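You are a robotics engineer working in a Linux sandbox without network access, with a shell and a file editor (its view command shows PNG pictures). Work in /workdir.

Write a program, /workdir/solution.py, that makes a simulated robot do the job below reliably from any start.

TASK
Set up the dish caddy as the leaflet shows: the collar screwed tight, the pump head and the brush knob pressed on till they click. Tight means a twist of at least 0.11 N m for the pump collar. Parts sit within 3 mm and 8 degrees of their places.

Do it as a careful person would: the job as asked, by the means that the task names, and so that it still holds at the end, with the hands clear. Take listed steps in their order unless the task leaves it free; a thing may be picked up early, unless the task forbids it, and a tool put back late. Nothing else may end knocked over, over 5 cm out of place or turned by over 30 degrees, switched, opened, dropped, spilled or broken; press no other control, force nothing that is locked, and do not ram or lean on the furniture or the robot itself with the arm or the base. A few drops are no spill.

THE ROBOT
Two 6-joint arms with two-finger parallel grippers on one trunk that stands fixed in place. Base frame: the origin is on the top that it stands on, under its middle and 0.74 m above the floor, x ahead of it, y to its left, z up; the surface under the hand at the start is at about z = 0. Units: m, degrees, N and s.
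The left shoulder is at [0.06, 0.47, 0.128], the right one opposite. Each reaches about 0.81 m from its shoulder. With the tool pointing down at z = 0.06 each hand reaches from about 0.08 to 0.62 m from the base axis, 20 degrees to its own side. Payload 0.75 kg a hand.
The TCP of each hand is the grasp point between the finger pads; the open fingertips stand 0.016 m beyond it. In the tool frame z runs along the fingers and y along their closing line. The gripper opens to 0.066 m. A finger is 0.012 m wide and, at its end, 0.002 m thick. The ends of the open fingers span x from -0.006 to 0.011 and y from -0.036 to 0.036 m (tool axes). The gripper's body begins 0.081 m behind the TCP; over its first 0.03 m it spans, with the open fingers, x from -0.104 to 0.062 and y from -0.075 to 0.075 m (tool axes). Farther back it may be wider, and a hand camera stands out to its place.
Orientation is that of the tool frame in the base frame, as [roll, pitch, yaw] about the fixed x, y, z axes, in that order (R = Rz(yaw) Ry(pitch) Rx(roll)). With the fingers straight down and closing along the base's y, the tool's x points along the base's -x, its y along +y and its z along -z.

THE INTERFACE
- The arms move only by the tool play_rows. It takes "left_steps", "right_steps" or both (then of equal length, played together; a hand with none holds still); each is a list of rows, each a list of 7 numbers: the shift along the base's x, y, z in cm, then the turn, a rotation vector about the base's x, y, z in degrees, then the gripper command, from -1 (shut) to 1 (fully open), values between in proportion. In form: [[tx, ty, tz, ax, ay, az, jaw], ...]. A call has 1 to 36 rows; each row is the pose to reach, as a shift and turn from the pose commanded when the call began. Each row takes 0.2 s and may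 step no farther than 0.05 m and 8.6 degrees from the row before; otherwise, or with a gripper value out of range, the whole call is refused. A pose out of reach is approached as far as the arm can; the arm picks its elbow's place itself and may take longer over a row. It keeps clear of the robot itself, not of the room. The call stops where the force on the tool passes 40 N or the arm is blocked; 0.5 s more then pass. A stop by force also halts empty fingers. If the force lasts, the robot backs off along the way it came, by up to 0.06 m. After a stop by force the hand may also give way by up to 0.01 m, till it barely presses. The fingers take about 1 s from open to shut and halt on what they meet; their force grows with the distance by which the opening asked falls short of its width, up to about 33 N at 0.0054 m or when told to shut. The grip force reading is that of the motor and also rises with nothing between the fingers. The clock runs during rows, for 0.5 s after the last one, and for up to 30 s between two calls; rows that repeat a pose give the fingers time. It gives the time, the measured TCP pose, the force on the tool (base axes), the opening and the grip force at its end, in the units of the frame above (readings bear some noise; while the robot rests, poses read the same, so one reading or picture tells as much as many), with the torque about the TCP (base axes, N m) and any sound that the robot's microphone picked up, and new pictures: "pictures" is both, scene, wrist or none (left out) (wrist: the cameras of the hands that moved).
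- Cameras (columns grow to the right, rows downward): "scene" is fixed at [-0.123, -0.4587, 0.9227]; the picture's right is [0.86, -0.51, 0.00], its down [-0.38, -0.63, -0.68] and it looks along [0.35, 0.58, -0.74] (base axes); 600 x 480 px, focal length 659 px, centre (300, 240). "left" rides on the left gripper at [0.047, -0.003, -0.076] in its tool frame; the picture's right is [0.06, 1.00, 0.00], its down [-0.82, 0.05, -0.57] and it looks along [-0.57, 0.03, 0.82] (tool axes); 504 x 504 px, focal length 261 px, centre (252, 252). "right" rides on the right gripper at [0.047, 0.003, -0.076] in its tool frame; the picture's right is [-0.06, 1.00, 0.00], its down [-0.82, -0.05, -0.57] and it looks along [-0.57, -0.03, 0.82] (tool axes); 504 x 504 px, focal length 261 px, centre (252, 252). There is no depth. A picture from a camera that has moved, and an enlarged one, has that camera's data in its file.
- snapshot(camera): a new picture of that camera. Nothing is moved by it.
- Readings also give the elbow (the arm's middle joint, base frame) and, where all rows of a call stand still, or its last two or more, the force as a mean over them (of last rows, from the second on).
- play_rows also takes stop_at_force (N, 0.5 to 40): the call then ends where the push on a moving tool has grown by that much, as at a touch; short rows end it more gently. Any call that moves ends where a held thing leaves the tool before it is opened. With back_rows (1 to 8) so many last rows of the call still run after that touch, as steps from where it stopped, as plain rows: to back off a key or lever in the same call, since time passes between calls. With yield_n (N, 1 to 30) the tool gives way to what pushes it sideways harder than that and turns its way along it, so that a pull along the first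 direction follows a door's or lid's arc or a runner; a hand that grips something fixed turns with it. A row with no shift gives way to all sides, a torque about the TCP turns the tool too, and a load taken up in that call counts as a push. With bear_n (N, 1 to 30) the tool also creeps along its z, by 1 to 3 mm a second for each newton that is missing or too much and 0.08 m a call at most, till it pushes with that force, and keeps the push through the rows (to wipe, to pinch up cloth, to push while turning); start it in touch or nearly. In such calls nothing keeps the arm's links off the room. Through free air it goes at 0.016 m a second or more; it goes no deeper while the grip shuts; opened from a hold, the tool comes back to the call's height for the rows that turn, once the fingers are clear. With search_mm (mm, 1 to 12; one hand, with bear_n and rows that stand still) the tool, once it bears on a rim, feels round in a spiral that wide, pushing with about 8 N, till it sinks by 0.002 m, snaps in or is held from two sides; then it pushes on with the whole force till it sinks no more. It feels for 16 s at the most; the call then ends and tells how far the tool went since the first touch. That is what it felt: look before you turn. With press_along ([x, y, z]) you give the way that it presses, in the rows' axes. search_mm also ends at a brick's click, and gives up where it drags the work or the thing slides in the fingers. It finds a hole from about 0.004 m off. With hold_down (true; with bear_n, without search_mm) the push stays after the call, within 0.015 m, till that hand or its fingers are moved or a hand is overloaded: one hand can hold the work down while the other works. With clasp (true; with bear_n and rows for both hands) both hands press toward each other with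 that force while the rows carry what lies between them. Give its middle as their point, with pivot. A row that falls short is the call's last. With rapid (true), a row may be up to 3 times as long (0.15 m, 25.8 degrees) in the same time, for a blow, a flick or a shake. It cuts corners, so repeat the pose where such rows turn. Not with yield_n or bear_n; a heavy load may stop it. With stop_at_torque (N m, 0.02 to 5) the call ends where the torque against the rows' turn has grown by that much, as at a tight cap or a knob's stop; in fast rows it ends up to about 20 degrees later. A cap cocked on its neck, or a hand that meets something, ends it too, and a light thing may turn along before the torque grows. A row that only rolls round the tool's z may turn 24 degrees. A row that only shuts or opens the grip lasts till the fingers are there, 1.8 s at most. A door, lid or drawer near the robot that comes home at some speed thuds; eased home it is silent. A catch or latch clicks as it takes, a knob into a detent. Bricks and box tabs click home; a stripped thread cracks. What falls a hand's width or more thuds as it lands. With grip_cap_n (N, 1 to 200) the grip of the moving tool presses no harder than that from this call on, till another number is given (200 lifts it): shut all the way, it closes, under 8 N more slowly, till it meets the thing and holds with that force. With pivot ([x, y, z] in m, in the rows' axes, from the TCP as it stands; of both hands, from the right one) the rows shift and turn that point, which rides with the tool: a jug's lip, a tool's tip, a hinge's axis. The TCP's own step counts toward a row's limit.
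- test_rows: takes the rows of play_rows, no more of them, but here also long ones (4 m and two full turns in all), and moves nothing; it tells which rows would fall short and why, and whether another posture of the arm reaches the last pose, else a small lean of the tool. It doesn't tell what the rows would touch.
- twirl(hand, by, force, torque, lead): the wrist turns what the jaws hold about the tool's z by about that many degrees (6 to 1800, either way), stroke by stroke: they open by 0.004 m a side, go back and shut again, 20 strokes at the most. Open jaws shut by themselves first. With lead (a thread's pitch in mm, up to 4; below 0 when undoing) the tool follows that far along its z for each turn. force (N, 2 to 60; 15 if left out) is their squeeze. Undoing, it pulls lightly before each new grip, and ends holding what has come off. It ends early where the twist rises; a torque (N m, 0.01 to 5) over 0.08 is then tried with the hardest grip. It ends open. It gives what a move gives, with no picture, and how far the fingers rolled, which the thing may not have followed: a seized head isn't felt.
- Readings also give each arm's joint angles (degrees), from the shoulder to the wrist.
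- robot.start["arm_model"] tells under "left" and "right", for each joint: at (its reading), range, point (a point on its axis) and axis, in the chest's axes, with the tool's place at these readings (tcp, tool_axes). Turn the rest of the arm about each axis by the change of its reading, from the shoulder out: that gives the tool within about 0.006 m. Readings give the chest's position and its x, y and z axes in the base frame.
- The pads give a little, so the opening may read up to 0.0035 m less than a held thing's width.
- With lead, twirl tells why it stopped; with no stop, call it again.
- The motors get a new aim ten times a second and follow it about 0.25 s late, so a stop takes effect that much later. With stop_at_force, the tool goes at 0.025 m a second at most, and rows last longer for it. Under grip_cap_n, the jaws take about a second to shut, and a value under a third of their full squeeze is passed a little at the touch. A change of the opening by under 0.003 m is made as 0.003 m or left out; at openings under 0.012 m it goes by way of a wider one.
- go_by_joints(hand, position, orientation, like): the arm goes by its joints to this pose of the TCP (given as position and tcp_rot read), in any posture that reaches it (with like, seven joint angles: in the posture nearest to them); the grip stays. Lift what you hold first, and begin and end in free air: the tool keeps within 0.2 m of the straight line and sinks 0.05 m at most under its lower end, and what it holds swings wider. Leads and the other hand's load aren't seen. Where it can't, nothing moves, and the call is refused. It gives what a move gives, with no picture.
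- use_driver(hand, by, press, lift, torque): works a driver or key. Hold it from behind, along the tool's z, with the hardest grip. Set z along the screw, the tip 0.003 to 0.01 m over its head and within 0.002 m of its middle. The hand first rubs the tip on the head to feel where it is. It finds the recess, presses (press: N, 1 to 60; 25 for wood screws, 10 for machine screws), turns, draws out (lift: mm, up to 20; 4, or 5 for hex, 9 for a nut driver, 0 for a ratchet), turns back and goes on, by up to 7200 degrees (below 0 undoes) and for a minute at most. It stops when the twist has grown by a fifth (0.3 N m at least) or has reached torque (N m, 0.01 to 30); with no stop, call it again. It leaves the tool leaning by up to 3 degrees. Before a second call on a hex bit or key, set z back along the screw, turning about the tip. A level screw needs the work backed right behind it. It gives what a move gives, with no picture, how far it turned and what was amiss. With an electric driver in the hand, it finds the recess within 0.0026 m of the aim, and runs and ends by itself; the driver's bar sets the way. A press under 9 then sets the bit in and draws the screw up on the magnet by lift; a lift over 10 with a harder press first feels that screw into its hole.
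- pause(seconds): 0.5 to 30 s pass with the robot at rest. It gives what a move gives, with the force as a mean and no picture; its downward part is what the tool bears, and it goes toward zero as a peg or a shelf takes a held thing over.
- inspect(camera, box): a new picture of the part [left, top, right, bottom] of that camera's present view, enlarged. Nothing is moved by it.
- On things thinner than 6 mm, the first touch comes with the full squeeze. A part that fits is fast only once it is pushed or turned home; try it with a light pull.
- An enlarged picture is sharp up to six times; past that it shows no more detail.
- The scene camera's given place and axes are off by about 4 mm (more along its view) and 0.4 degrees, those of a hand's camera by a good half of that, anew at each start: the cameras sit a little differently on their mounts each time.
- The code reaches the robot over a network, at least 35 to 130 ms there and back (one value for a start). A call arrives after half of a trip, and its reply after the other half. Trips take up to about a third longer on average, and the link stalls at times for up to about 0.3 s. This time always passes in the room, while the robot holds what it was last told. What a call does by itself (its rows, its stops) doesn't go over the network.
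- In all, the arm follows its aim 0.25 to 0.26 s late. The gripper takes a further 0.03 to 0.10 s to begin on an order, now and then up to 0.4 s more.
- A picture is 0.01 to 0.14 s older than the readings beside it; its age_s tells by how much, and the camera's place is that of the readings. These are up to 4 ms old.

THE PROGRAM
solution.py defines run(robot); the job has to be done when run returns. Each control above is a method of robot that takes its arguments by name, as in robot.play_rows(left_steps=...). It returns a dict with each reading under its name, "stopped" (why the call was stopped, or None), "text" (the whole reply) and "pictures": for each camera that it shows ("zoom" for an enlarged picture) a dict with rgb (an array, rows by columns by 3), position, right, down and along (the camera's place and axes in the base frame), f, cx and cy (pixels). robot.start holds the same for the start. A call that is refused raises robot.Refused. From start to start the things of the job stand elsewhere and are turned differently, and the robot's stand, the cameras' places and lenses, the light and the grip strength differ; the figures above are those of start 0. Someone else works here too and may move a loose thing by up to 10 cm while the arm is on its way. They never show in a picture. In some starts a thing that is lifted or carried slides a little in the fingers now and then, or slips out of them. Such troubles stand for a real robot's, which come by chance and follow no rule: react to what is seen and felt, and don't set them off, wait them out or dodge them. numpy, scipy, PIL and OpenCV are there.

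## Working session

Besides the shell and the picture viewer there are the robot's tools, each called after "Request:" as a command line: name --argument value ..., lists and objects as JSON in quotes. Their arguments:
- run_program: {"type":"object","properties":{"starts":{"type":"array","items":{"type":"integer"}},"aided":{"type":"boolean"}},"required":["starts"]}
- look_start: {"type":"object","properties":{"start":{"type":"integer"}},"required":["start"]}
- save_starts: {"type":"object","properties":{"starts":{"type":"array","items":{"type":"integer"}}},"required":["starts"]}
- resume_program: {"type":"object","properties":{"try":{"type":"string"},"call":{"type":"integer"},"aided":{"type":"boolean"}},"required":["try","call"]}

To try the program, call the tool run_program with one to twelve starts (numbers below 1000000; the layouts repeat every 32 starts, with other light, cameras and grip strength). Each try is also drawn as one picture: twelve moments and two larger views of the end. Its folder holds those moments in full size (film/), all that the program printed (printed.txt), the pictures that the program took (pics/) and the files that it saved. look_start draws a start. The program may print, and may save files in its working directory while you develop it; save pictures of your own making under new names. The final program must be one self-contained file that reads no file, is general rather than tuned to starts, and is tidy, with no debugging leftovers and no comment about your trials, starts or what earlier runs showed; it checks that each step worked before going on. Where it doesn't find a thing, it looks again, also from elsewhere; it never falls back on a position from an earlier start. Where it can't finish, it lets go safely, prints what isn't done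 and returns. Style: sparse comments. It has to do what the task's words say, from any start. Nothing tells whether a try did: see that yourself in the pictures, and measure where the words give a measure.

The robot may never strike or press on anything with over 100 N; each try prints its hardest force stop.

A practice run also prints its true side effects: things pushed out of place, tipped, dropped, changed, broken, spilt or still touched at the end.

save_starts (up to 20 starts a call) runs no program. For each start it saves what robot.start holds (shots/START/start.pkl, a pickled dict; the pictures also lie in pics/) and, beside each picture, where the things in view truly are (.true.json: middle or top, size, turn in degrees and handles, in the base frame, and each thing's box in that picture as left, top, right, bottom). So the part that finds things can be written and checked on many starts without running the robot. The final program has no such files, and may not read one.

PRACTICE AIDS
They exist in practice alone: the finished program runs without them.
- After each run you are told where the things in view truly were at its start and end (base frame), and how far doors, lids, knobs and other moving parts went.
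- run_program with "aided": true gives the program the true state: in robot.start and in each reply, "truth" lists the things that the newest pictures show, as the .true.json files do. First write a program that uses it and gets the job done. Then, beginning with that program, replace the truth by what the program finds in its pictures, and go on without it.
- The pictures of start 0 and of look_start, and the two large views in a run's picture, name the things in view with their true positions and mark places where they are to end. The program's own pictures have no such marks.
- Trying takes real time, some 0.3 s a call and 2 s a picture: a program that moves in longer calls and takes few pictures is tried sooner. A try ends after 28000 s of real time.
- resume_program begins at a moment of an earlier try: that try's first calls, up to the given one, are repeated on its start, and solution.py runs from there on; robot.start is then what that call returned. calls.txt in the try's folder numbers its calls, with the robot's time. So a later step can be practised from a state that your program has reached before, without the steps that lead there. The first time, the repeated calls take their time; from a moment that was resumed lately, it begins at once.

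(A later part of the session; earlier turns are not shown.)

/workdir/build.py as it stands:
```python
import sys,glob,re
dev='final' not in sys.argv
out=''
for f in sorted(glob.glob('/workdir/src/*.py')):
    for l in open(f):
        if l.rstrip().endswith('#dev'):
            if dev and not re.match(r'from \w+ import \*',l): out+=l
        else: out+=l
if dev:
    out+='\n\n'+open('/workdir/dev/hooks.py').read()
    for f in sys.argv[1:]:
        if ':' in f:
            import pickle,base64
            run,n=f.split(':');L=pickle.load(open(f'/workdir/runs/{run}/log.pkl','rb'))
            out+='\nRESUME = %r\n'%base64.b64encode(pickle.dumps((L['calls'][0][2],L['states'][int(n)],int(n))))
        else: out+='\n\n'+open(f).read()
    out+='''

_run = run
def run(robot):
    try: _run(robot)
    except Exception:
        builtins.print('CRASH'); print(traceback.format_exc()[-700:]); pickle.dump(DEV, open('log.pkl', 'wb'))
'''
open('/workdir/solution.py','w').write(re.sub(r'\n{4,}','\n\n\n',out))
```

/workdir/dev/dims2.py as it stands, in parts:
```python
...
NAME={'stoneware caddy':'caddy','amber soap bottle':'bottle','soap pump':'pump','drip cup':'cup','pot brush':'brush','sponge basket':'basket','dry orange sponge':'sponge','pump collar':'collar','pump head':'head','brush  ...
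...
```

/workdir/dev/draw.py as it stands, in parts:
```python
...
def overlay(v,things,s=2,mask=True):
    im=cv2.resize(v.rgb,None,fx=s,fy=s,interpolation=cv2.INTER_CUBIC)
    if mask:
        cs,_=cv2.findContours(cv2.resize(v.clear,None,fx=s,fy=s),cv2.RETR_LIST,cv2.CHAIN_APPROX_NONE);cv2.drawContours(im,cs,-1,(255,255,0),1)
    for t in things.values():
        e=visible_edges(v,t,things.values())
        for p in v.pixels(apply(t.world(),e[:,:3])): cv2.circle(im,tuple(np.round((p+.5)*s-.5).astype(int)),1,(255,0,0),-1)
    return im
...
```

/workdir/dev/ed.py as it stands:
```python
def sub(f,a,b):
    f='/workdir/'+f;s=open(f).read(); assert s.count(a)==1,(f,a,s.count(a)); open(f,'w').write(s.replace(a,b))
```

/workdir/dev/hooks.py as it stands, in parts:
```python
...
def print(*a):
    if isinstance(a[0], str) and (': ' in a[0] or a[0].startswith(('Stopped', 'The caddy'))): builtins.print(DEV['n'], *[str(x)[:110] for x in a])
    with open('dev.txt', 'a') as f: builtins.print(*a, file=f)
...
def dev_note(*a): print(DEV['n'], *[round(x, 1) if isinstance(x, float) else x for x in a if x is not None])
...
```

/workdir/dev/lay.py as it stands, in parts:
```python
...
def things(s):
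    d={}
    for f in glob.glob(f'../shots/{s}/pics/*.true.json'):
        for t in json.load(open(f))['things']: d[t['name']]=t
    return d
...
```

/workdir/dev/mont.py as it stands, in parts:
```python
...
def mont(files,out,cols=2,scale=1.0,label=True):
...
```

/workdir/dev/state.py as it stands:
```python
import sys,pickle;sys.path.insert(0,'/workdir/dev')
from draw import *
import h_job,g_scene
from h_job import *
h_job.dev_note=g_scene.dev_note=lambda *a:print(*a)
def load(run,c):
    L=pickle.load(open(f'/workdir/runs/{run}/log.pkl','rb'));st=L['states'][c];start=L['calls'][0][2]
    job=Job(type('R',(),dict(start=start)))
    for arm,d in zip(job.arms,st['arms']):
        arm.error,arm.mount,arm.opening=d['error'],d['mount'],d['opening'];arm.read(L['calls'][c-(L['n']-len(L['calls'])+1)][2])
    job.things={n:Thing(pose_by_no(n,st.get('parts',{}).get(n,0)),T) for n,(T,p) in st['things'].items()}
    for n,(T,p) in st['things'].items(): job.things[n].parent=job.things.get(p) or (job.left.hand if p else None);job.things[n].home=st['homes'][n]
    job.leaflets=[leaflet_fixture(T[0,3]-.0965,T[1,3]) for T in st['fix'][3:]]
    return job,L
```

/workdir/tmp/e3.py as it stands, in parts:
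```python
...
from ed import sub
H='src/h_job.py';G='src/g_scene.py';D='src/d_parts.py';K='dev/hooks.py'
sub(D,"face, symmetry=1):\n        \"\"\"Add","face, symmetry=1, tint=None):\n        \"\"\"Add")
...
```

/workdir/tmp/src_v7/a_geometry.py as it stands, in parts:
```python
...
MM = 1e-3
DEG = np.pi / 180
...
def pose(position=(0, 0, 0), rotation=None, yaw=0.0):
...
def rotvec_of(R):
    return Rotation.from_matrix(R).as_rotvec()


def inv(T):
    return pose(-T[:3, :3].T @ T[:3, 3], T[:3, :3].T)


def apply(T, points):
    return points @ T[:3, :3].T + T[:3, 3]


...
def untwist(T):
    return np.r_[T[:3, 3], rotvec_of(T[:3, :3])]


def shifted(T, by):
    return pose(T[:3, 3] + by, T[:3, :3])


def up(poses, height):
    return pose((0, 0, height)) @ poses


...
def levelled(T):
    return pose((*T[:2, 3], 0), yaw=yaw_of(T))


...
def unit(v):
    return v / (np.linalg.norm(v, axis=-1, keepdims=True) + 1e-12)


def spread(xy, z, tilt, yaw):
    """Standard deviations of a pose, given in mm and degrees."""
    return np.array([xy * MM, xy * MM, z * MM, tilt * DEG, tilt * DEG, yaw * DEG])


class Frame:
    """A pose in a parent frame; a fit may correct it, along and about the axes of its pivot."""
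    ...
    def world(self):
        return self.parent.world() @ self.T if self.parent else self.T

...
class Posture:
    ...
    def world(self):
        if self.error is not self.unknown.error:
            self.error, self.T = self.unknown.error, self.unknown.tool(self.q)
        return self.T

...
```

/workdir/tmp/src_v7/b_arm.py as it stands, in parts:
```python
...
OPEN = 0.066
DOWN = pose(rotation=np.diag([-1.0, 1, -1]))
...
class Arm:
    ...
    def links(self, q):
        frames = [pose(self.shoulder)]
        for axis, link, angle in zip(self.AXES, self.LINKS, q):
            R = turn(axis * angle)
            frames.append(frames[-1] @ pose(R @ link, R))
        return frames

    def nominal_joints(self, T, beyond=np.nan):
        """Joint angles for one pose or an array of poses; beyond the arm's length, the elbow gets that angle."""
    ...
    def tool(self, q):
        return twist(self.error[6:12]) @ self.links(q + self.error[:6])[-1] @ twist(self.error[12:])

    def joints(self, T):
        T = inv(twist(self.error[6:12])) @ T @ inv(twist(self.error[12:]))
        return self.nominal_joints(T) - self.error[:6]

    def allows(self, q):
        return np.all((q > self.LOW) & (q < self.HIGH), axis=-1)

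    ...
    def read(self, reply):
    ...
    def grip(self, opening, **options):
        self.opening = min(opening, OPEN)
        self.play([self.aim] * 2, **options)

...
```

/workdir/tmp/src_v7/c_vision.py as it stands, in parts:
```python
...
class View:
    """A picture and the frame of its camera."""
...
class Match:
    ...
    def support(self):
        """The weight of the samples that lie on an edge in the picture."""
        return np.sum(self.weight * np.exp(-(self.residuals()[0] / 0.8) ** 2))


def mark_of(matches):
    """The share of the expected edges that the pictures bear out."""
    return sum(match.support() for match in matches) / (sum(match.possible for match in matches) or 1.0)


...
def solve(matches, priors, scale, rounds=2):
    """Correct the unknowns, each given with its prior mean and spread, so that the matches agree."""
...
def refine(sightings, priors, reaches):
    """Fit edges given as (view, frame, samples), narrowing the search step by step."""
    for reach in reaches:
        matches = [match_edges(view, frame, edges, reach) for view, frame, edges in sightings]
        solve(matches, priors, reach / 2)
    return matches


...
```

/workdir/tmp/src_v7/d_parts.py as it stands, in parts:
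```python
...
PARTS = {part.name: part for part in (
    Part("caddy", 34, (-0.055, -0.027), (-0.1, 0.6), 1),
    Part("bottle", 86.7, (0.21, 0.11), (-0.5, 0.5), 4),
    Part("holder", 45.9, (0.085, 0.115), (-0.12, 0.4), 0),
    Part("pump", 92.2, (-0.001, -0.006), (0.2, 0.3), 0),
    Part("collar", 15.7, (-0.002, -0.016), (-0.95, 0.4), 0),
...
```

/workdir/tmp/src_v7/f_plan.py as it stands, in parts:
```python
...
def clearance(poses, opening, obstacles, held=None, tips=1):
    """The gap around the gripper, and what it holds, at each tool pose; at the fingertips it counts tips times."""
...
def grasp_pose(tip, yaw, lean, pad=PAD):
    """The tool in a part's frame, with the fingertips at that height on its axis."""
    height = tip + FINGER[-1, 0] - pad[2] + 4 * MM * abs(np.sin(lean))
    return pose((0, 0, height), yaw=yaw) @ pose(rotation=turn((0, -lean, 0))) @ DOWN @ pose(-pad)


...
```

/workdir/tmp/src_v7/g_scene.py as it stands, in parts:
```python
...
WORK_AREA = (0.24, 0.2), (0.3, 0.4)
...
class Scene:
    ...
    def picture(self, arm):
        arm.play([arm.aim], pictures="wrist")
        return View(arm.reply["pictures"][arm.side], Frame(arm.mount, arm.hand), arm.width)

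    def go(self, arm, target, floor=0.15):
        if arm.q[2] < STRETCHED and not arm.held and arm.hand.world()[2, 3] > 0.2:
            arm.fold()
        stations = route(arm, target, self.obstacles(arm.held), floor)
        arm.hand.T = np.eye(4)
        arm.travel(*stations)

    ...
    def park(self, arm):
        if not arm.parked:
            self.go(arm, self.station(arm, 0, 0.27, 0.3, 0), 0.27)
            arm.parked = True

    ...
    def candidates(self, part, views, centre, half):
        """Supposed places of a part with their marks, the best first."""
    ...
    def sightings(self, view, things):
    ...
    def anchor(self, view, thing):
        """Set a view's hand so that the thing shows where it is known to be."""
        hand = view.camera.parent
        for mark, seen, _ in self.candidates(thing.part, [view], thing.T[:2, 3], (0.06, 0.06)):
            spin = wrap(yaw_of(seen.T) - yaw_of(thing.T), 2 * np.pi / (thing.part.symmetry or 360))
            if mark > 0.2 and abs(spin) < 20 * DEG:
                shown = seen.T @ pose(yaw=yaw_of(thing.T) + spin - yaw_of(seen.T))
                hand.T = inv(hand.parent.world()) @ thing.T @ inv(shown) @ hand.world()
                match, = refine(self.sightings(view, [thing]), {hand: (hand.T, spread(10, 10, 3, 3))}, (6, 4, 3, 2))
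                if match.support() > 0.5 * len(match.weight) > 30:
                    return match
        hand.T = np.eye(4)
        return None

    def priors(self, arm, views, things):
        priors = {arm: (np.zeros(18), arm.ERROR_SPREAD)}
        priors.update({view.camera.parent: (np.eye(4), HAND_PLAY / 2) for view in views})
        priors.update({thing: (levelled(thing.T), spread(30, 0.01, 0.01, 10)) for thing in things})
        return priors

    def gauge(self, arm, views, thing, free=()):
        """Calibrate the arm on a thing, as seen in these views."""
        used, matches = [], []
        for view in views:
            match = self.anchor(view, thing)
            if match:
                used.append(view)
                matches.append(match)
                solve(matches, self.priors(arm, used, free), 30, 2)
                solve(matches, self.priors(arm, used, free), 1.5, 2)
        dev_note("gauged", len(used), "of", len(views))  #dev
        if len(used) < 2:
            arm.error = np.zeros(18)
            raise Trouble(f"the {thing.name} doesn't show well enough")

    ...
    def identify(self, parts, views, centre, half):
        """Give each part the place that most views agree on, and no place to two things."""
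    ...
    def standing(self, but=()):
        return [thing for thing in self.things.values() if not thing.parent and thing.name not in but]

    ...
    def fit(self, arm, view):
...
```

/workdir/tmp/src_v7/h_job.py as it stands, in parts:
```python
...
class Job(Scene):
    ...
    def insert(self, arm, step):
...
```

```bash
cd /workdir/dev; head -32 ../runs/032_start180/dev.txt | cut -c1-200 | grep -v "found"; grep -h "gauged\|^error\|^caddy" ../runs/030*/dev.txt | cut -c1-150
```

```text
23 gauged 7 of 8
error [-1.1  0.4  1.1 -1.  -0.2  0.3  0.  -0.5  4.7 -0.1 -1.1 -0.   0.  -0.   0.2  0.3 -0.3  0. ] cpu 34
leaflets [array([550.5, 146. ]), array([ 544.5, -140. ])]
caddy[-15.6  -4.3] brush[-19.4  -4.9] head[ -8.2 -15.6] cup[ -6.8 -17.1] knob[-15.1  -1.5] sponge[-19.5  -3.5] holder[-11.   -5.9] pump[-11.   -5.9] basket[-18.6   0.2] collar[-10.9  -2.2] bottle[-11.
23 plan bottle [  0.2 270.    0.    0. ]
25 look caddy:0.89 knob:0.84 bottle:0.13 [-0.4 -0.1 -0.1 -0.2  0.   0.1] 
25   maybe bottle 0 51 [193.6 275.5]
25 look caddy:0.89 knob:0.84 bottle:0.78 [-0.2 -0.1 -0.4 -0.2  0.1  0. ] 
25 plan bottle [  0.3 270.    0.    0. ]
27 look caddy:0.90 knob:0.88 bottle:0.78 [-0.1 -0.1  0.2 -0.4  0.1  0. ] 
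33 gripped 49.0 25.8
34 look caddy:0.93 knob:0.71 bottle:0.36 [-0.1 -0.4 -0.1 -0.  -0.   0.1] held err [-0.3  2.2 -0.1] tilt 1.5/0
34 in hand [-1.9  1.6 -0.1  0.2  1.1  0.2]
37 look caddy:0.44 knob:0.80 bottle:0.40 [ 0.2  0.3  1.1 -0.1  0.   0. ] held err [-1.4 -2.3 -0.9] tilt 0.2/1
44   maybe caddy 0 73 [288.  155.1]
44   maybe caddy 0 65 [288.2 153.2]
44   maybe caddy 0 61 [289.5 153.7]
44   maybe caddy 0 30 [289.6 213.1]
44   maybe caddy 0 25 [288.2  86.6]
46 look caddy:0.78 knob:0.83 bottle:0.37 [-0.2 -0.2  0.9 -0.  -0.   0. ] held err [ 0.3 -1.2 -0.4] tilt 1.1/2
46 slide 43 53 [ 0. -0. -0.  0.  0.  0.]
23 gauged 7 of 8
error [-1.5  0.2  1.1 -1.4 -0.  -1.5 -0.2 -1.   3.7 -0.4 -1.1 -0.   0.2 -0.5  0.2  0.2 -0.3 -0. ] cpu 31
caddy[-18.7  -7.6] cup[-23.6 -11.1] sponge[-24.7  -8.4] knob[-28.8 -11.2] collar[-13.  -11.2] head[-7.  -2.8] basket[-27.4  -2.3] brush[-22.5  -1.7] h
296 gauged 3 of 3
23 gauged 7 of 8
error [-0.   0.1  0.4  1.8  0.5 -1.1  0.1 -0.1  0.6  0.1 -0.2 -0.  -0.3  0.   0.2  0.1 -0.1 -0. ] cpu 31
caddy[-1.4  4.4] sponge[0.3 3.8] holder[-3.   4.2] pump[-3.   4.2] collar[-4.3  4.7] head[-3.3 -9.1] knob[-0.4  3.9] cup[-1.4  2.5] brush[-0.1  3.2] b
23 gauged 7 of 8
error [-0.4 -0.3  0.1  2.9  0.8  0.   0.  -0.  -0.5  0.1  0.1 -0.  -0.  -0.   0.1  0.1 -0.2  0. ] cpu 30
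caddy[-1.6  4.3] cup[-1.3  2.6] sponge[-1.6  6. ] holder[-2.8  4.6] pump[-2.8  4.6] head[-4.3 17.5] knob[0.5 4.7] collar[-4.   5.4] basket[0.1 4.4] br
23 gauged 6 of 8
error [ 0.5 -0.1  0.1 -0.4 -0.4 -0.3 -0.2 -0.2  1.4 -0.   0.1  0.  -0.2  0.  -0.1  0.  -0.1 -0. ] cpu 32
caddy[1.9 0.6] holder[1.4 1.2] pump[1.4 1.2] collar[1.9 2.1] cup[ 1.5 -0.1] knob[ 2.5 -0.3] basket[2.5 1.2] sponge[3.3 0.5] head[14.4 -6.1] brush[ 3.9
23 gauged 7 of 8
error [-0.  -0.2 -0.4 -0.6 -0.1  3.1  0.1  0.1  0.1  0.   0.3 -0.  -0.2  0.1  0.   0.1 -0.1  0.1] cpu 31
caddy[ 1.8 -1.3] cup[ 1.8 -0.5] head[-11.1  -2.1] brush[ 1.7 -0.5] bottle[ 2.5 -1.4] holder[ 2.1 -1. ] pump[ 2.1 -1. ] knob[ 0.6 -0.3] sponge[ 0.2 -1.
23 gauged 7 of 8
error [ 0.3  0.1  0.3  2.1 -0.  -0.5 -0.  -0.1 -0.4  0.2 -0.2  0.  -0.2 -0.1  0.1  0.1 -0.  -0. ] cpu 32
caddy[2.5 6.3] cup[2.6 3.1] knob[5.4 6.9] collar[-0.2  3.6] head[12.4  3.5] holder[0.1 5.1] pump[0.1 5.1] brush[4.9 5.4] bottle[0.1 7.5] basket[6.9 6.
23 gauged 6 of 8
error [-0.3  0.1 -0.6 -2.8 -0.2  0.8  0.2  0.1  0.  -0.1 -0.  -0.  -0.  -0.3 -0.1 -0.  -0.3  0. ] cpu 31
caddy[-2.4 -8.1] sponge[ -6.7 -10.8] knob[-9.1 -7.6] cup[-10.   -9.8] head[-12.8   1.6] holder[ 0.8 -6.8] pump[ 0.8 -6.8] collar[-4. -3.] basket[-6.2 
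23 gauged 7 of 8
error [-0.1  0.2 -0.6  3.  -2.3  2.   0.1 -0.  -0.1  0.1  0.2 -0.  -0.2  0.1  0.1  0.2 -0.   0. ] cpu 32
caddy[14.5  6.8] head[ 2.4 12.6] brush[14.5  8. ] cup[14.9  4. ] knob[16.6  5.6] basket[17.4  4.9] collar[14.8  5.5] bottle[12.6  8.2] holder[12.   4.
23 gauged 7 of 8
error [-0.2  0.5 -0.3 -1.4  1.   0.8  0.1  0.1 -0.3  0.  -0.3 -0.  -0.2 -0.2 -0.1  0.1 -0.1  0. ] cpu 33
caddy[-6.2 -4.9] cup[-5.2 -2.9] holder[-3.6 -4.4] pump[-3.6 -4.4] basket[-6.5 -3.3] head[ 4.2 -6. ] collar[-4.3 -3.2] knob[-8.5 -3.6] bottle[-2.8 -5.3
23 gauged 8 of 8
error [ 0.   0.3  0.2 -3.8 -0.7  1.  -0.   0.1  2.1 -0.  -0.3  0.  -0.3 -0.1  0.   0.1  0.   0. ] cpu 31
caddy[-5.  -9.3] holder[-1.3 -8.7] pump[-1.3 -8.7] sponge[ -5.8 -11.4] cup[-3.5 -7. ] head[ -2.5 -16.2] collar[ 1.3 -7.8] knob[-10.6  -6.8] brush[-8. 
23 gauged 7 of 8
error [-0.   0.3 -0.1  1.8 -0.6 -2.1  0.1 -0.  -0.3  0.2 -0.2 -0.  -0.1  0.2  0.2  0.1 -0.1 -0. ] cpu 30
caddy[5.4 4.4] cup[4.5 3.9] knob[7. 4.] head[16.2  5.5] sponge[4.8 4.9] brush[5.  1.8] basket[6.4 2.3] collar[4.5 3.2] holder[3.9 3.5] pump[3.9 3.5] b
23 gauged 6 of 8
error [ 0.1  0.2  0.   4.9 -1.8  1.3  0.  -0.  -0.9  0.2 -0.1  0.  -0.1  0.   0.1  0.1 -0.1  0. ] cpu 32
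caddy[15.2  8.8] collar[ 5.9 11.5] holder[ 9.9 13.4] pump[ 9.9 13.4] knob[ 8.5 11.8] sponge[21.9  9.4] cup[14.9  3.1] head[17.7 15.7] brush[22.8  4.2]
```

```bash
cd /workdir/dev; cat > t32.py <<'E'
import pickle,sys,glob,numpy as np,re
sys.path.insert(0,'../src')
from a_geometry import *
np.set_printoptions(precision=1,suppress=True)
for d in sorted(sum([glob.glob(f'../runs/{p}*') for p in sys.argv[1:]],[])):
    try: L=pickle.load(open(d+'/log.pkl','rb'))
    except Exception: continue
    txt=open(d+'/dev.txt').read()
    off=[int(n) for n in re.findall(r'^(\d+) offer 13',txt,re.M)]
    rests={int(n):float(z) for n,z in re.findall(r'^(\d+) rests at (\S+)',txt,re.M)}
    o=''
    looks={l['n']:l for l in L['looks']}
    for n in off:
        l=looks.get(n)
        if not l or l['held']!='knob': continue
        nxt=min([k for k in rests if k>n],default=None)
        if nxt is None or any(n<m<nxt for m in off): continue
        tr=l['truth']
        if not all(k in tr for k in('knob','brush')): continue
        t=(np.array(tr['knob']['centre'])-tr['brush']['centre'])[:2]*1e3
        e=(apply(l['things']['knob'],np.array([0,0,.014]))-apply(l['things']['brush'],np.array([0,0,.023])))[:2]*1e3
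        dn=re.findall(rf'^{n+1} down \S+ \[\s*(\S+)\s+(\S+)',txt,re.M)
        o+=f"\n   true{t} est{e} down{dn and dn[0]} tilt{tr['knob']['tilt']} -> {rests[nxt]}"
    print(d[8:],o if o.count('\n')>1 else o.strip())
E
python3 t32.py 030 032
```

```text
030_start160 true[-1. -1.] est[-0.2 -0.6] down('-0.4', '0.1') tilt1 -> 1.1
030_start162 
   true[1. 1.] est[0.3 0.2] down('0.5', '0.3') tilt1 -> 7.1
   true[0. 0.] est[ 0.5 -0.5] down('-0.2', '-0.1') tilt2 -> 0.0
030_start163 true[0. 1.] est[0.5 0.7] down('-0.5', '1.') tilt1 -> -0.3
030_start165 true[0. 0.] est[ 0.2 -0.2] down('-0.6', '1.1') tilt1 -> -0.2
030_start166 true[0. 0.] est[-0.5 -0.7] down('-0.2', '0.1') tilt3 -> 0.8
030_start167 true[ 1. -1.] est[-0.1 -0.3] down('-0.5', '-0.3') tilt1 -> 0.6
030_start168 true[0. 1.] est[-0.5  0.3] down('-0.6', '0.3') tilt1 -> 0.4
030_start169 true[-1.  1.] est[-0.1  0.2] down('0.3', '0.1') tilt0 -> 1.7
030_start170 true[ 0. -1.] est[-0.1 -0.7] down('-0.4', '1.1') tilt0 -> -0.0
030_start171 true[ 0. -1.] est[-0.2 -0.5] down('0.7', '-1.1') tilt0 -> 1.2
030_start173 true[0. 0.] est[0.3 0.1] down('-0.5', '0.5') tilt0 -> 0.3
030_start174 true[0. 0.] est[0.2 0. ] down('-0.1', '-0.1') tilt1 -> 0.8
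032_start172 
   true[-1.  0.] est[-0.2 -0.3] down('0.7', '-0.4') tilt0 -> 7.5
   true[0. 0.] est[ 0.  -0.4] down('-0.', '-0.7') tilt1 -> 7.6
   true[1. 0.] est[ 1.1 -0.3] down('1.', '-0.1') tilt2 -> 7.5
   true[ 0. -1.] est[ 0.4 -1.5] down('-0.5', '-1.5') tilt2 -> 6.3
   true[ 1. -2.] est[ 1.9 -1.5] down('1.2', '-0.9') tilt2 -> 8.4
   true[-1. -2.] est[ 0.1 -0.8] down('-0.9', '1.') tilt2 -> 1.2
032_start180 true[0. 0.] est[ 0.4 -0. ] down('-0.1', '0.8') tilt1 -> 0.7
```

```bash
cd /workdir/dev; cat draw.py; ls; head -c 600 ../runs/032_start180/calls.txt
```

```text
import sys,pickle,json,glob;sys.path.insert(0,'/workdir/src');sys.path.insert(0,'/workdir/dev')
from g_scene import *
from PIL import Image
from mont import mont
np.set_printoptions(precision=2,suppress=True,linewidth=200)
def pose_by_no(n, k): return PARTS[n].poses[min(k - (n == 'pump'),len(PARTS[n].poses)-1)] if k else PARTS[n]
def looks(run):
    L=pickle.load(open(f'/workdir/runs/{run}/log.pkl','rb'))
    pics={}
    for f in glob.glob(f'/workdir/runs/{run}/pics/*.json'):
        if 'true' in f: continue
        j=json.load(open(f));pics[tuple(np.round(j['position'],4))+tuple(np.round(j['right'],3))]=f,j
    return L,pics
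def picture(run,L,n,side='left'):
    off=L['n']-(len(L['calls'])-1)
    p=dict(L['calls'][n-off][2]['pictures'][side]);best=None
    for f in glob.glob(f'/workdir/runs/{run}/pics/*_{side}.json'):
        j=json.load(open(f));k=int(f.split('/')[-1][:3])
        d=np.abs(np.r_[np.subtract(j['position'],p['position']),np.subtract(j['right'],p['right'])]).sum()+1e-5*abs(k-n)
        if best is None or d<best[0]: best=d,f
    p['rgb']=np.array(Image.open(best[1].replace('.json','.png')).convert('RGB'));return p
def view_of(run,L,lk):
    hand=Frame(lk['hand']);v=View(picture(run,L,lk['n'],lk['side']),Frame(lk['mount'],hand),lk['width'])
    return v,{n:Thing(pose_by_no(n,lk.get('parts',{}).get(n,0)),T) for n,T in lk['things'].items()}
def overlay(v,things,s=2,mask=True):
    im=cv2.resize(v.rgb,None,fx=s,fy=s,interpolation=cv2.INTER_CUBIC)
    if mask:
        cs,_=cv2.findContours(cv2.resize(v.clear,None,fx=s,fy=s),cv2.RETR_LIST,cv2.CHAIN_APPROX_NONE);cv2.drawContours(im,cs,-1,(255,255,0),1)
    for t in things.values():
        e=visible_edges(v,t,things.values())
        for p in v.pixels(apply(t.world(),e[:,:3])): cv2.circle(im,tuple(np.round((p+.5)*s-.5).astype(int)),1,(255,0,0),-1)
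    return im
if __name__=='__main__':
    run=sys.argv[1];L=pickle.load(open(f'/workdir/runs/{run}/log.pkl','rb'));ims=[]
    for n in map(int,sys.argv[2:]):
        lk=min(L['looks'],key=lambda l:abs(l['n']-n));im=overlay(*view_of(run,L,lk));cv2.putText(im,str(lk['n']),(5,30),0,1,(0,0,255),2);ims.append(im)
    mont(ims,'/workdir/tmp/m.png',min(len(ims),3 if len(ims)>4 else 2),(.5 if len(ims)>4 else .7) if len(ims)>1 else 1)
bloom.py
cov.py
crop.py
dims.py
dims2.py
draw.py
droptest.py
dropv.py
ed.py
final.py
head0.py
held.py
hooks.py
jump.py
kin0.py
kreg.py
lay.py
lay20.py
ld.py
leaf.py
lg.sh
m1.py
mont.py
moved.py
rd.py
replay.py
sits.py
slips.py
spo.py
spo2.py
state.py
study.py
sv.py
sv2.py
sv3.py
t1.py
t10.py
t11.py
t12.py
t2.py
t3.py
t30.py
t31.py
t32.py
t4.py
t5.py
t6.py
t7.py
t8.py
t9.py
variants.py
vis0.py
x.py
x_col.py
x_fin.py
x_sys.py
1 7.0 s play_rows
2 10.4 s play_rows
3 12.1 s play_rows
4 14.3 s play_rows
5 15.7 s play_rows
6 17.0 s play_rows
7 17.8 s play_rows
8 20.1 s play_rows
9 20.9 s play_rows
10 23.5 s play_rows
11 24.3 s play_rows
12 28.6 s play_rows
13 29.4 s play_rows
14 32.3 s play_rows
15 33.1 s play_rows
16 36.3 s play_rows
17 37.1 s play_rows
18 49.0 s play_rows
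19 51.2 s play_rows
20 52.0 s play_rows
21 59.9 s play_rows
22 65.5 s play_rows
23 66.3 s play_rows
24 101.4 s play_rows
25 102.2 s play_rows
26 104.3 s play_rows
27 105.1 s play_rows
28 106.8 s play_rows
29 109.2 s play_rows
30 110.4 s play_rows
31 
```

```bash
cd /workdir/dev; cat > t33.py <<'E'
from state import *
from dims2 import NAME
import re
g_scene.dev_note=lambda *a:None
def survey_of(run):
    L=pickle.load(open(f'/workdir/runs/{run}/log.pkl','rb'))
    c=int(re.findall(r'^(\d+) gauged',open(f'/workdir/runs/{run}/dev.txt').read(),re.M)[0])
    job,L=load(run,c);arm=job.left;V=[]
    for n in [n for n in range(1,c+1) if 'left' in L['calls'][n][2].get('pictures',{})][3:]:
        arm.hand=Frame(np.eye(4));arm.read(L['calls'][n][2]);V.append(View(picture(run,L,n),Frame(arm.mount,arm.hand),arm.width))
    tr={NAME[t['name']]:t for t in L['calls'][0][2]['truth'] if t['name'] in NAME}
    return job,V,tr,L
if __name__=='__main__':
  for run in sys.argv[1:]:
    job,V,tr,L=survey_of(run);arm=job.left
    st=[t for t in job.things.values() if not t.parent]
    for rep in range(2):
        S=[e for v in V for e in job.sightings(v,st)]
        M=refine(S,job.priors(arm,V,st),(5,4,3,2,2))
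    print(run,arm.error/np.r_[[DEG]*6,spread(1,1,1,1),spread(1,1,1,1)])
    for v in V: print(np.round(v.camera.parent.parent.q/DEG),untwist(v.camera.parent.T)/spread(1,1,1,1),' '.join(f'{m.frame.name[:3]}:{100*mark_of([m]):.0f}' for m in M if m.view is v))
    print(L['calls'][0][2]['chest position'],L['calls'][0][2]['chest axes'])
E
python3 t33.py 032_start180 030_start160 030_start174
```

```text
032_start180 [-1.15  0.88 -0.32 -0.2   0.26  0.41 -0.36 -0.15  4.18 -0.22 -0.27  0.   -0.51  0.17 -0.06  0.14 -0.04  0.01]
[-10. -29. 104.  -0. 115.  -0.] [ 0.26 -0.32 -0.68  0.21  0.05  0.05] cup:90 kno:30 hol:34 col:33 bot:44
[-20. -25.  89.   0. 117.   0.] [-0.17 -0.29 -0.27  0.19  0.01 -0.07] cad:56 cup:92 kno:30 spo:14 hol:37 col:29 bot:45
[-40. -30. 104.  -0. 115.  -0.] [-0.27  0.09  0.19 -0.19  0.06 -0.09] cad:94 bru:82 hea:89 cup:26 hol:74 col:81 bot:38
[-60.  17.  55.  -0. 119.  -0.] [ 0.28  0.39  0.06 -0.13 -0.06  0.03] cad:92 bru:81 hea:72 kno:81 spo:90 hol:87 bas:66 bot:33
[-60.   9.  65.   0.  96.   0.] [ 0.09 -0.09  0.12 -0.02 -0.03  0.03] cad:95 bru:80 hea:83 spo:90 bas:81
[-80.   6.  68.  -0. 115.  -0.] [ 0.05  0.16 -0.48 -0.07 -0.06 -0.04] cad:92 hea:86 kno:88 spo:91 bas:63 bot:19
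[ -52.    7.   83.    1.   91. -120.] [-0.27  0.2   0.41  0.06  0.05  0.02] cad:91 hea:79 cup:86 kno:82 hol:83 bot:21
[-51.   6.  88.  -1.  85. 100.] [-0.3  -0.05  0.64 -0.03 -0.01  0.08] cad:93 bru:84 hea:73 kno:87 spo:80 bas:67 bot:19
[0.0, -0.0001, 0.128] [[1.0, 0.0004, 0.0], [-0.0004, 1.0, 0.0], [0.0, 0.0, 1.0]]
030_start160 [-0.75 -0.37  0.94 -1.02 -0.08 -1.53 -0.19 -0.48  0.69 -0.03 -0.5  -0.    0.2  -0.5   0.3   0.09 -0.23 -0.03]
[-10. -29. 104.   0. 115.   0.] [ 0.2  -0.9  -0.18  0.21  0.01  0.28] cad:27 col:19 hea:44 hol:19 bot:73
[-20. -25.  88.  -0. 117.   0.] [-0.35 -0.94  0.14  0.3  -0.12  0.07] cad:72 col:27 hea:35 bas:18 bru:34 hol:31 bot:74
[-40. -30. 104.   0. 115.  -0.] [ 0.49  1.25 -0.49 -0.26 -0.02 -0.13] cad:95 cup:85 spo:86 kno:90 col:80 hea:81 hol:88 bot:21
[-60.  17.  55.  -0. 119.   0.] [-0.02  0.19  0.41 -0.09  0.08 -0.13] cad:94 cup:92 spo:91 kno:93 col:89 hea:87 bas:67 bru:70 hol:93 bot:29
[-60.   9.  66.   0.  96.   0.] [ 0.09  0.18 -0.27 -0.03  0.06 -0.08] cad:93 cup:92 spo:89 kno:94 bas:66 bru:71
[-80.   6.  68.  -0. 115.  -0.] [-0.02 -0.48 -0.7  -0.02 -0.14 -0.05] cad:94 hea:82 bas:67 bru:72 hol:92 bot:26
[ -47.   11.   78.    1.   92. -120.] [-0.45  0.28  0.49 -0.03 -0.04  0.02] cad:92 cup:84 col:88 hea:69 bot:37
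[-46.  10.  84.  -1.  86. 101.] [ 0.18  0.11  0.71 -0.07  0.14  0.02] cad:89 cup:88 spo:87 kno:86 hea:69 bas:74 bru:78 hol:84
[-0.0, -0.0001, 0.1281] [[1.0, 0.0, 0.0], [0.0, 1.0, 0.0], [0.0, 0.0, 1.0]]
030_start174 [-0.18  0.21  0.01  4.94 -1.79  1.34  0.15  0.06 -0.93  0.16 -0.07 -0.01 -0.09  0.05  0.06  0.11 -0.14  0.03]
[-10. -29. 104.   0. 115.  -0.] [ 0.04  0.05 -0.   -0.04 -0.    0.  ] cad:97 col:89 hol:83 kno:90 hea:76
[-20. -25.  89.  -0. 117.   0.] [-0.11 -0.04 -0.03  0.02 -0.03 -0.05] cad:96 col:89 hol:85 kno:91 hea:76
[-40. -30. 104.   0. 115.  -0.] [-0.17 -0.23 -0.02  0.02 -0.02  0.03] cad:93 col:92 hol:82 kno:90 cup:88 hea:80 bot:79
[-60.  17.  55.  -0. 119.  -0.] [ 0.19 -0.   -0.03 -0.03  0.06  0.  ] cad:94 hol:85 kno:69 spo:83 cup:85 bot:72 bas:75
[-60.  10.  65.   0.  97.   0.] [ 0.01  0.14 -0.02 -0.    0.01 -0.01] cad:98 spo:89 bru:81 bot:71 bas:84
[-80.   7.  68.  -0. 115.  -0.] [ 0.03 -0.13  0.06  0.03 -0.01 -0.04] cad:94 hol:77 spo:82 cup:84 bru:79 bot:55 bas:72
[ -65.   -3.   95.    1.   89. -120.] [-0.12  0.12 -0.13  0.02 -0.    0.03] cad:91 col:75 hol:86 kno:91 cup:81 hea:54 bot:64
[-64.  -2. 101.  -1.  82. 101.] [ 0.07  0.12  0.18  0.   -0.01  0.03] cad:90 spo:95 cup:86 hea:63 bot:58 bas:81
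[-0.0001, 0.0, 0.1281] [[1.0, 0.0, 0.0], [0.0, 1.0, 0.0], [0.0, 0.0, 1.0]]
```

```bash
cd /workdir/dev; cat > t34.py <<'E'
from t33 import *
ims=[]
for run in sys.argv[1:]:
    job,V,tr,L=survey_of(run);arm=job.left
    arm.error=np.zeros(18);job.things={}
    found=job.candidates(PARTS['caddy'],V[:6],*WORK_AREA)
    _,caddy,first=found[0];caddy.T=levelled(caddy.T);job.things['caddy']=caddy
    views=sorted(V[:6],key=lambda v:v is not first)+V[6:]
    used,matches=[],[]
    for view in views:
        m=job.anchor(view,caddy)
        print(run,V.index(view),m and (len(m.weight),round(mark_of([m]),2),round(m.support()/len(m.weight),2)),untwist(view.camera.parent.T)/spread(1,1,1,1),end=' ')
        if m:
            if V.index(view)<2: ims.append(overlay(view,job.things))
            used.append(view);matches.append(m)
            solve(matches,job.priors(arm,used,[caddy]),30,2);solve(matches,job.priors(arm,used,[caddy]),1.5,2)
            print([round(100*mark_of([m])) for m in matches],arm.error[:6]/DEG)
        else: print()
mont(ims,'/workdir/tmp/m.png',2,.6)
E
python3 t34.py 032_start180 030_start160
```

```text
032_start180 5 (250, np.float64(0.96), np.float64(0.96)) [ 0.01 -1.38  1.02 -0.28 -0.03 -0.04] [96] [-0.01  0.1   0.04  0.27 -0.16 -0.05]
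032_start180 0 None [0. 0. 0. 0. 0. 0.] 
032_start180 1 (186, np.float64(0.59), np.float64(0.59)) [ -7.07 -35.35   1.48  -0.91  -0.56   0.15] [91, 58] [-0.03 -3.62  3.31 -1.66  0.55 -3.02]
032_start180 2 (374, np.float64(0.95), np.float64(0.95)) [11.78  6.2  -6.14 -0.94  0.18 -0.16] [87, 52, 76] [ 0.22 -5.51  5.01 -0.4  -0.25 -3.37]
032_start180 3 (374, np.float64(0.93), np.float64(0.93)) [-5.25  8.87 10.92 -0.66  1.83 -0.69] [81, 41, 81, 90] [ 0.23 -0.3   0.36 -1.54  1.81 -1.01]
032_start180 4 (218, np.float64(0.95), np.float64(0.95)) [ 2.66  3.46 -0.89 -0.49 -0.06  0.34] [76, 37, 85, 90, 94] [ 0.12 -0.15  1.04 -1.4   0.9  -0.05]
032_start180 6 (313, np.float64(0.92), np.float64(0.92)) [-0.25  5.07  2.06  0.67  0.17  0.34] [74, 37, 86, 91, 94, 90] [-1.97 -0.69  2.26 -1.51 -0.02 -0.04]
032_start180 7 (362, np.float64(0.93), np.float64(0.93)) [-2.25 -1.8   1.24 -0.63  1.14  0.46] [74, 37, 87, 91, 94, 92, 91] [-0.46 -0.89  2.57 -1.36 -0.37  0.02]
030_start160 3 (362, np.float64(0.96), np.float64(0.96)) [ 0.52 -0.93  0.97 -0.19 -0.15 -0.04] [96] [-0.01  0.08 -0.02  0.16 -0.21 -0.03]
030_start160 0 None [0. 0. 0. 0. 0. 0.] 
030_start160 1 (193, np.float64(0.62), np.float64(0.62)) [ -7.05 -39.72   4.71  -1.06  -1.14  -0.79] [80, 57] [ 0.07 -2.53  2.57 -4.39  1.48 -2.08]
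030_start160 2 (374, np.float64(0.96), np.float64(0.96)) [10.53 -1.46 -3.27 -3.06 -1.09 -0.53] [85, 53, 71] [ 0.05 -2.84  1.51 -3.17  2.91 -3.87]
030_start160 4 (271, np.float64(0.94), np.float64(0.94)) [ 0.15 -5.95  2.6  -2.85 -0.5   0.16] [84, 52, 75, 87] [ 0.56 -2.69  1.85 -2.6   2.29 -2.63]
030_start160 5 (273, np.float64(0.95), np.float64(0.95)) [ -8.36 -16.33   1.44  -1.8   -0.76  -0.62] [90, 43, 87, 92, 77] [-0.09 -0.48  0.6  -1.92  1.6  -1.83]
030_start160 6 (317, np.float64(0.92), np.float64(0.92)) [-3.44  3.79  3.76  0.44  0.48  0.25] [93, 43, 87, 92, 77, 88] [-4.42 -0.73  1.78 -1.98  0.59 -1.72]
030_start160 7 (352, np.float64(0.9), np.float64(0.9)) [ 0.2  -1.47  2.01 -0.51  1.15  0.2 ] [94, 41, 88, 91, 78, 91, 88] [-1.71 -0.64  2.24 -1.8  -0.19 -1.49]
```

View /workdir/tmp/m.png

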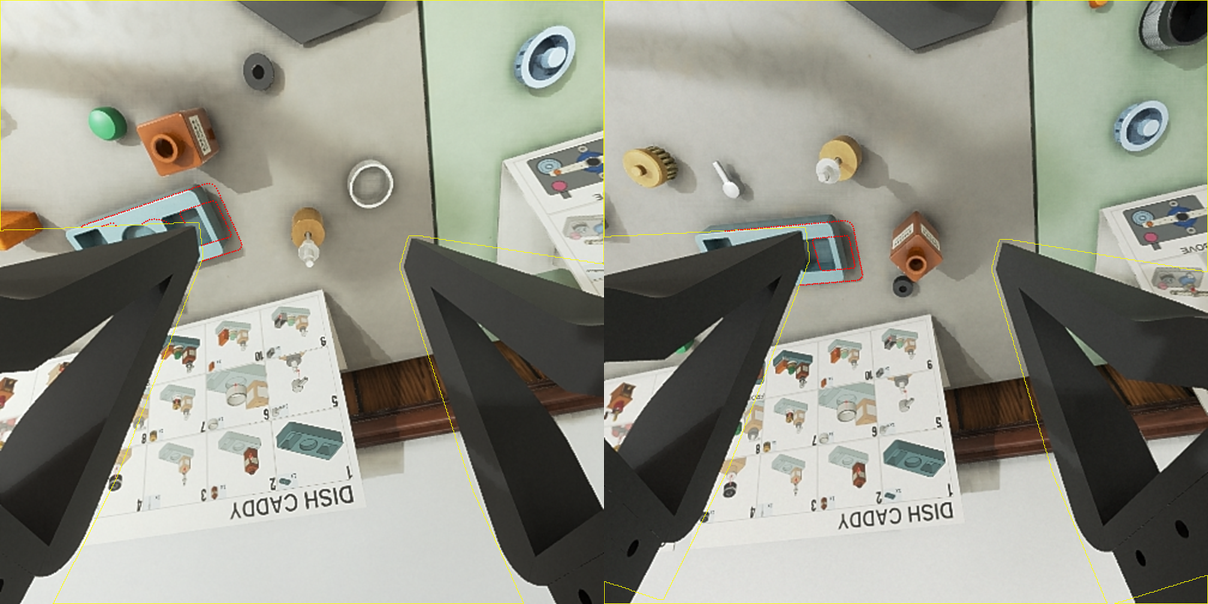

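```bash
cd /workdir/dev; python3 - <<'E'
from ed import sub
sub('src/g_scene.py','''    def gauge(self, arm, views, thing, free=()):
        """Calibrate the arm on a thing, as seen in these views."""
        used, matches = [], []
        for view in views:
            match = self.anchor(view, thing)
            if match:
                used.append(view)
                matches.append(match)
                solve(matches, self.priors(arm, used, free), 30, 2)
                solve(matches, self.priors(arm, used, free), 1.5, 2)
        dev_note("gauged", len(used), "of", len(views))  #dev
        if len(used) < 2:
''','''    def reconcile(self, arm, matches, free):
        for scale in (30, 1.5):
            solve(matches, self.priors(arm, [match.view for match in matches], free), scale)

    def gauge(self, arm, views, thing, free=()):
        """Calibrate the arm on a thing, leaving out the views that disagree with the rest."""
        matches = []
        for match in filter(None, (self.anchor(view, thing) for view in views)):
            matches.append(match)
            self.reconcile(arm, matches, free)
        while len(matches) > 2:
            marks = [mark_of([match]) for match in matches]
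            if min(marks) > 0.75 * np.median(marks):
                break
            matches.pop(np.argmin(marks)).view.camera.parent.T = np.eye(4)
            self.reconcile(arm, matches, free)
        dev_note("gauged", len(matches), "of", len(views), [round(100 * mark_of([match])) for match in matches])  #dev
        if len(matches) < 2:
''')
sub('src/g_scene.py','''        hand = view.camera.parent
        for mark, seen, _ in self.candidates(thing.part, [view], thing.T[:2, 3], (0.06, 0.06)):''','''        hand, fits = view.camera.parent, [(0.5, np.eye(4), None)]
        for mark, seen, _ in self.candidates(thing.part, [view], thing.T[:2, 3], (0.06, 0.06)):''')
sub('src/g_scene.py','''                hand.T = inv(hand.parent.world()) @ thing.T @ inv(shown) @ hand.world()
                match, = refine(self.sightings(view, [thing]), {hand: (hand.T, spread(10, 10, 3, 3))}, (6, 4, 3, 2))
                if match.support() > 0.5 * len(match.weight) > 30:
                    return match
        hand.T = np.eye(4)
        return None
''','''                hand.T = inv(hand.parent.world()) @ thing.T @ inv(shown) @ hand.parent.world()
                matches = refine(self.sightings(view, [thing]), {hand: (hand.T, spread(10, 10, 3, 3))}, (6, 4, 3, 2))
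                fits += [(mark_of([match]), hand.T, match) for match in matches if len(match.weight) > 60]
        _, hand.T, match = max(fits, key=lambda fit: fit[0])
        return match
''')
E
cat > t35.py <<'E'
from t33 import *
import multiprocessing as mp
def one(run):
    try: job,V,tr,L=survey_of(run)
    except Exception as e: return None
    arm=job.left;notes=[];g_scene.dev_note=lambda *a:notes.append(a)
    arm.error=np.zeros(18);job.things={}
    found=job.candidates(PARTS['caddy'],V[:6],*WORK_AREA)
    _,caddy,first=found[0];caddy.T=levelled(caddy.T);job.things['caddy']=caddy
    views=sorted(V[:6],key=lambda v:v is not first)+V[6:]
    job.gauge(arm,views,caddy,[caddy])
    job.identify([p for p in PARTS.values() if p.name not in('caddy','pump')],views,*WORK_AREA)
    st=job.standing();S=[e for v in views for e in job.sightings(v,st)]
    refine(S,job.priors(arm,views,st),(5,4,3,2,2))
    names=[n for n in job.things if n in tr and n not in('head','pump')]
    A=np.array([job.things[n].T[:2,3] for n in names]);B=np.array([tr[n]['centre'][:2] for n in names])
    ok=np.linalg.norm(A-B,axis=1)<.045;A,B=A[ok],B[ok]
    a,b=(A-A.mean(0))@(1,1j),(B-B.mean(0))@(1,1j);rot=np.angle(np.sum(b*a.conj()));rms=np.sqrt(np.mean(np.abs(a*np.exp(1j*rot)-b)**2))
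    G=pose((*B.mean(0),0),yaw=rot)@pose((*-A.mean(0),0))
    corr=[]
    for P in((.3,.2,.05),(.2,0,.05),(.3,.45,.05),(.39,.41,.25)):
        T=pose(P)@DOWN;q=arm.nominal_joints(T);corr.append(((G@arm.tool(q))[:3,3]-P)/MM)
    return f"{run[9:]} {notes[0][1]} min{min(notes[0][4])} n{len(job.things)} off{(A-B).mean(0)/MM} rot{rot/DEG:.1f} rms{rms/MM:.1f} j{arm.error[:6]/DEG} tcp{np.round(corr).astype(int).tolist()}"
if __name__=='__main__':
    np.set_printoptions(precision=1)
    runs=[d.split('/')[-1] for p in sys.argv[1:] for d in sorted(glob.glob(f'../runs/{p}*'))]
    with mp.Pool(2) as P:
        for r in P.imap(one,runs): print(r,flush=True)
E
time OMP_NUM_THREADS=1 python3 t35.py 030 032
```

```text
160 6 min89 n11 off[-3.  -2.9] rot0.6 rms0.4 j[-0.2  0.2 -0.1 -0.6  0.1 -1.6] tcp[[0, 1, 0], [0, 1, 0], [-1, 0, 1], [0, 0, 0]]
162 7 min91 n11 off[-1.3  3.6] rot-0.5 rms0.5 j[-0.   0.1  0.4  1.8  0.5 -1.1] tcp[[3, 3, 0], [4, 2, -1], [0, 2, 0], [1, 2, 0]]
163 7 min81 n11 off[-0.9  4.7] rot-0.6 rms0.4 j[-0.3 -0.2  0.1  2.9  0.8  0. ] tcp[[4, 2, 1], [4, 1, 1], [1, 2, 1], [1, 2, 1]]
165 6 min91 n11 off[2.5 0.6] rot-0.4 rms0.5 j[ 0.5 -0.1  0.1 -0.4 -0.4 -0.3] tcp[[-1, 0, 1], [-1, 0, 1], [0, 0, 1], [0, 0, 1]]
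166 7 min86 n11 off[ 2.  -0.7] rot0.1 rms0.4 j[ 0.1 -0.2 -0.4 -0.6 -0.1  3.1] tcp[[0, -2, 2], [-1, -2, 3], [1, -1, 1], [0, -1, 2]]
167 7 min91 n11 off[2.9 5.2] rot-1.0 rms0.4 j[ 0.3  0.1  0.3  2.1 -0.  -0.5] tcp[[2, 1, 0], [3, 0, -2], [0, 2, 1], [1, 2, 1]]
168 6 min88 n11 off[-3.7 -7.4] rot1.4 rms0.6 j[-0.3  0.1 -0.6 -2.8 -0.2  0.8] tcp[[-2, -2, 2], [-3, -2, 2], [1, -2, 2], [-2, -2, 2]]
169 7 min90 n11 off[14.8  5.8] rot-0.7 rms0.4 j[-0.1  0.2 -0.6  3.  -2.3  2. ] tcp[[0, -10, 1], [-5, -14, 1], [2, 0, 2], [2, -1, 2]]
170 7 min90 n11 off[-5.8 -3.8] rot0.7 rms0.4 j[-0.2  0.5 -0.3 -1.4  1.   0.8] tcp[[1, 2, 0], [2, 3, -2], [1, -1, 1], [0, -1, 1]]
171 8 min86 n11 off[-4.8 -8.8] rot1.2 rms0.6 j[ 0.   0.3  0.2 -3.8 -0.7  1. ] tcp[[-2, 0, 1], [-2, 2, 0], [0, -2, 2], [0, -3, 1]]
173 7 min92 n11 off[5.  3.3] rot-0.5 rms0.3 j[-0.   0.3 -0.1  1.8 -0.6 -2.1] tcp[[1, -2, -1], [0, -4, -2], [0, 1, 1], [1, 0, 0]]
174 6 min91 n11 off[15.1  8.7] rot-1.8 rms0.5 j[ 0.1  0.2  0.   4.9 -1.8  1.3] tcp[[2, -6, -1], [-2, -9, -2], [2, 3, 0], [3, 2, 0]]
172 7 min87 n11 off[ 1.3 -1.3] rot0.2 rms0.5 j[-0.1  0.5 -0.6 -0.2  0.  -2.4] tcp[[0, -1, 0], [-1, -1, 0], [1, 0, 1], [0, 0, 1]]
180 6 min92 n11 off[-0.8 -0.9] rot0.2 rms0.4 j[-0.2  0.3 -0.2  0.1  0.3  0.2] tcp[[0, 1, 0], [0, 1, 0], [0, 1, 1], [0, 1, 1]]
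real	3m41.727s
user	7m10.093s
sys	0m4.561s
```

```bash
cd /workdir; cat > dev/x_trunk.py <<'E'
def run(robot):
    job = Job(robot); arm = job.left
    job.park(job.right)
    n = 0
    for (bx, by) in ((1, 0.2), (1, -0.45), (0.3, 1)):
      d = unit(np.array([bx, by, 0.]))
      for yaw in (90, 270, 0, 180):
        for lean, tip in ((0, .032), (24, .032), (-24, .032), (0, .005)):
            G = pose(d * 0.16, yaw=np.arctan2(d[1], d[0])) @ grasp_pose(tip, yaw * DEG, lean * DEG)
            if not arm.allows(arm.joints(G)): continue
            if n == 0 or n % 4 == 0 or True:
                try: job.go(arm, up(G, 0.13), 0.15)
                except Trouble as e: continue
            arm.grip(0.047)
            start = arm.links(arm.aim)[-1]; rows = []; Ts = [up(G, .1), up(G, 0.05)] + [shifted(G, -d * (0.03 + 0.0025 * k)) for k in range(34)]
            for T in Ts: rows.append([*(T[:3, 3] - start[:3, 3]) * 100, *rotvec_of(T[:3, :3] @ start[:3, :3].T) / DEG, 2 * .047 / OPEN - 1])
            r = robot.test_rows(left_steps=np.round(rows, 3).tolist())
            gaps = clearance(np.array(Ts), 0.047, job.body[:1]); ok = arm.allows(arm.joints(np.array(Ts)))
            k = int(np.argmax((gaps <= 0) | ~ok))
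            builtins.print((bx, by), yaw, lean, tip, 'model row', k + 1, 'r', round(130 - 2.5 * (k - 2)), 'joint' if not ok[k] else '', '|', r['text'][:150 if n else 900].replace('\n', ' ')); n += 1
E
python3 build.py dev/x_trunk.py && python3 -c "import solution; print('ok')"
```

```text
ok
```

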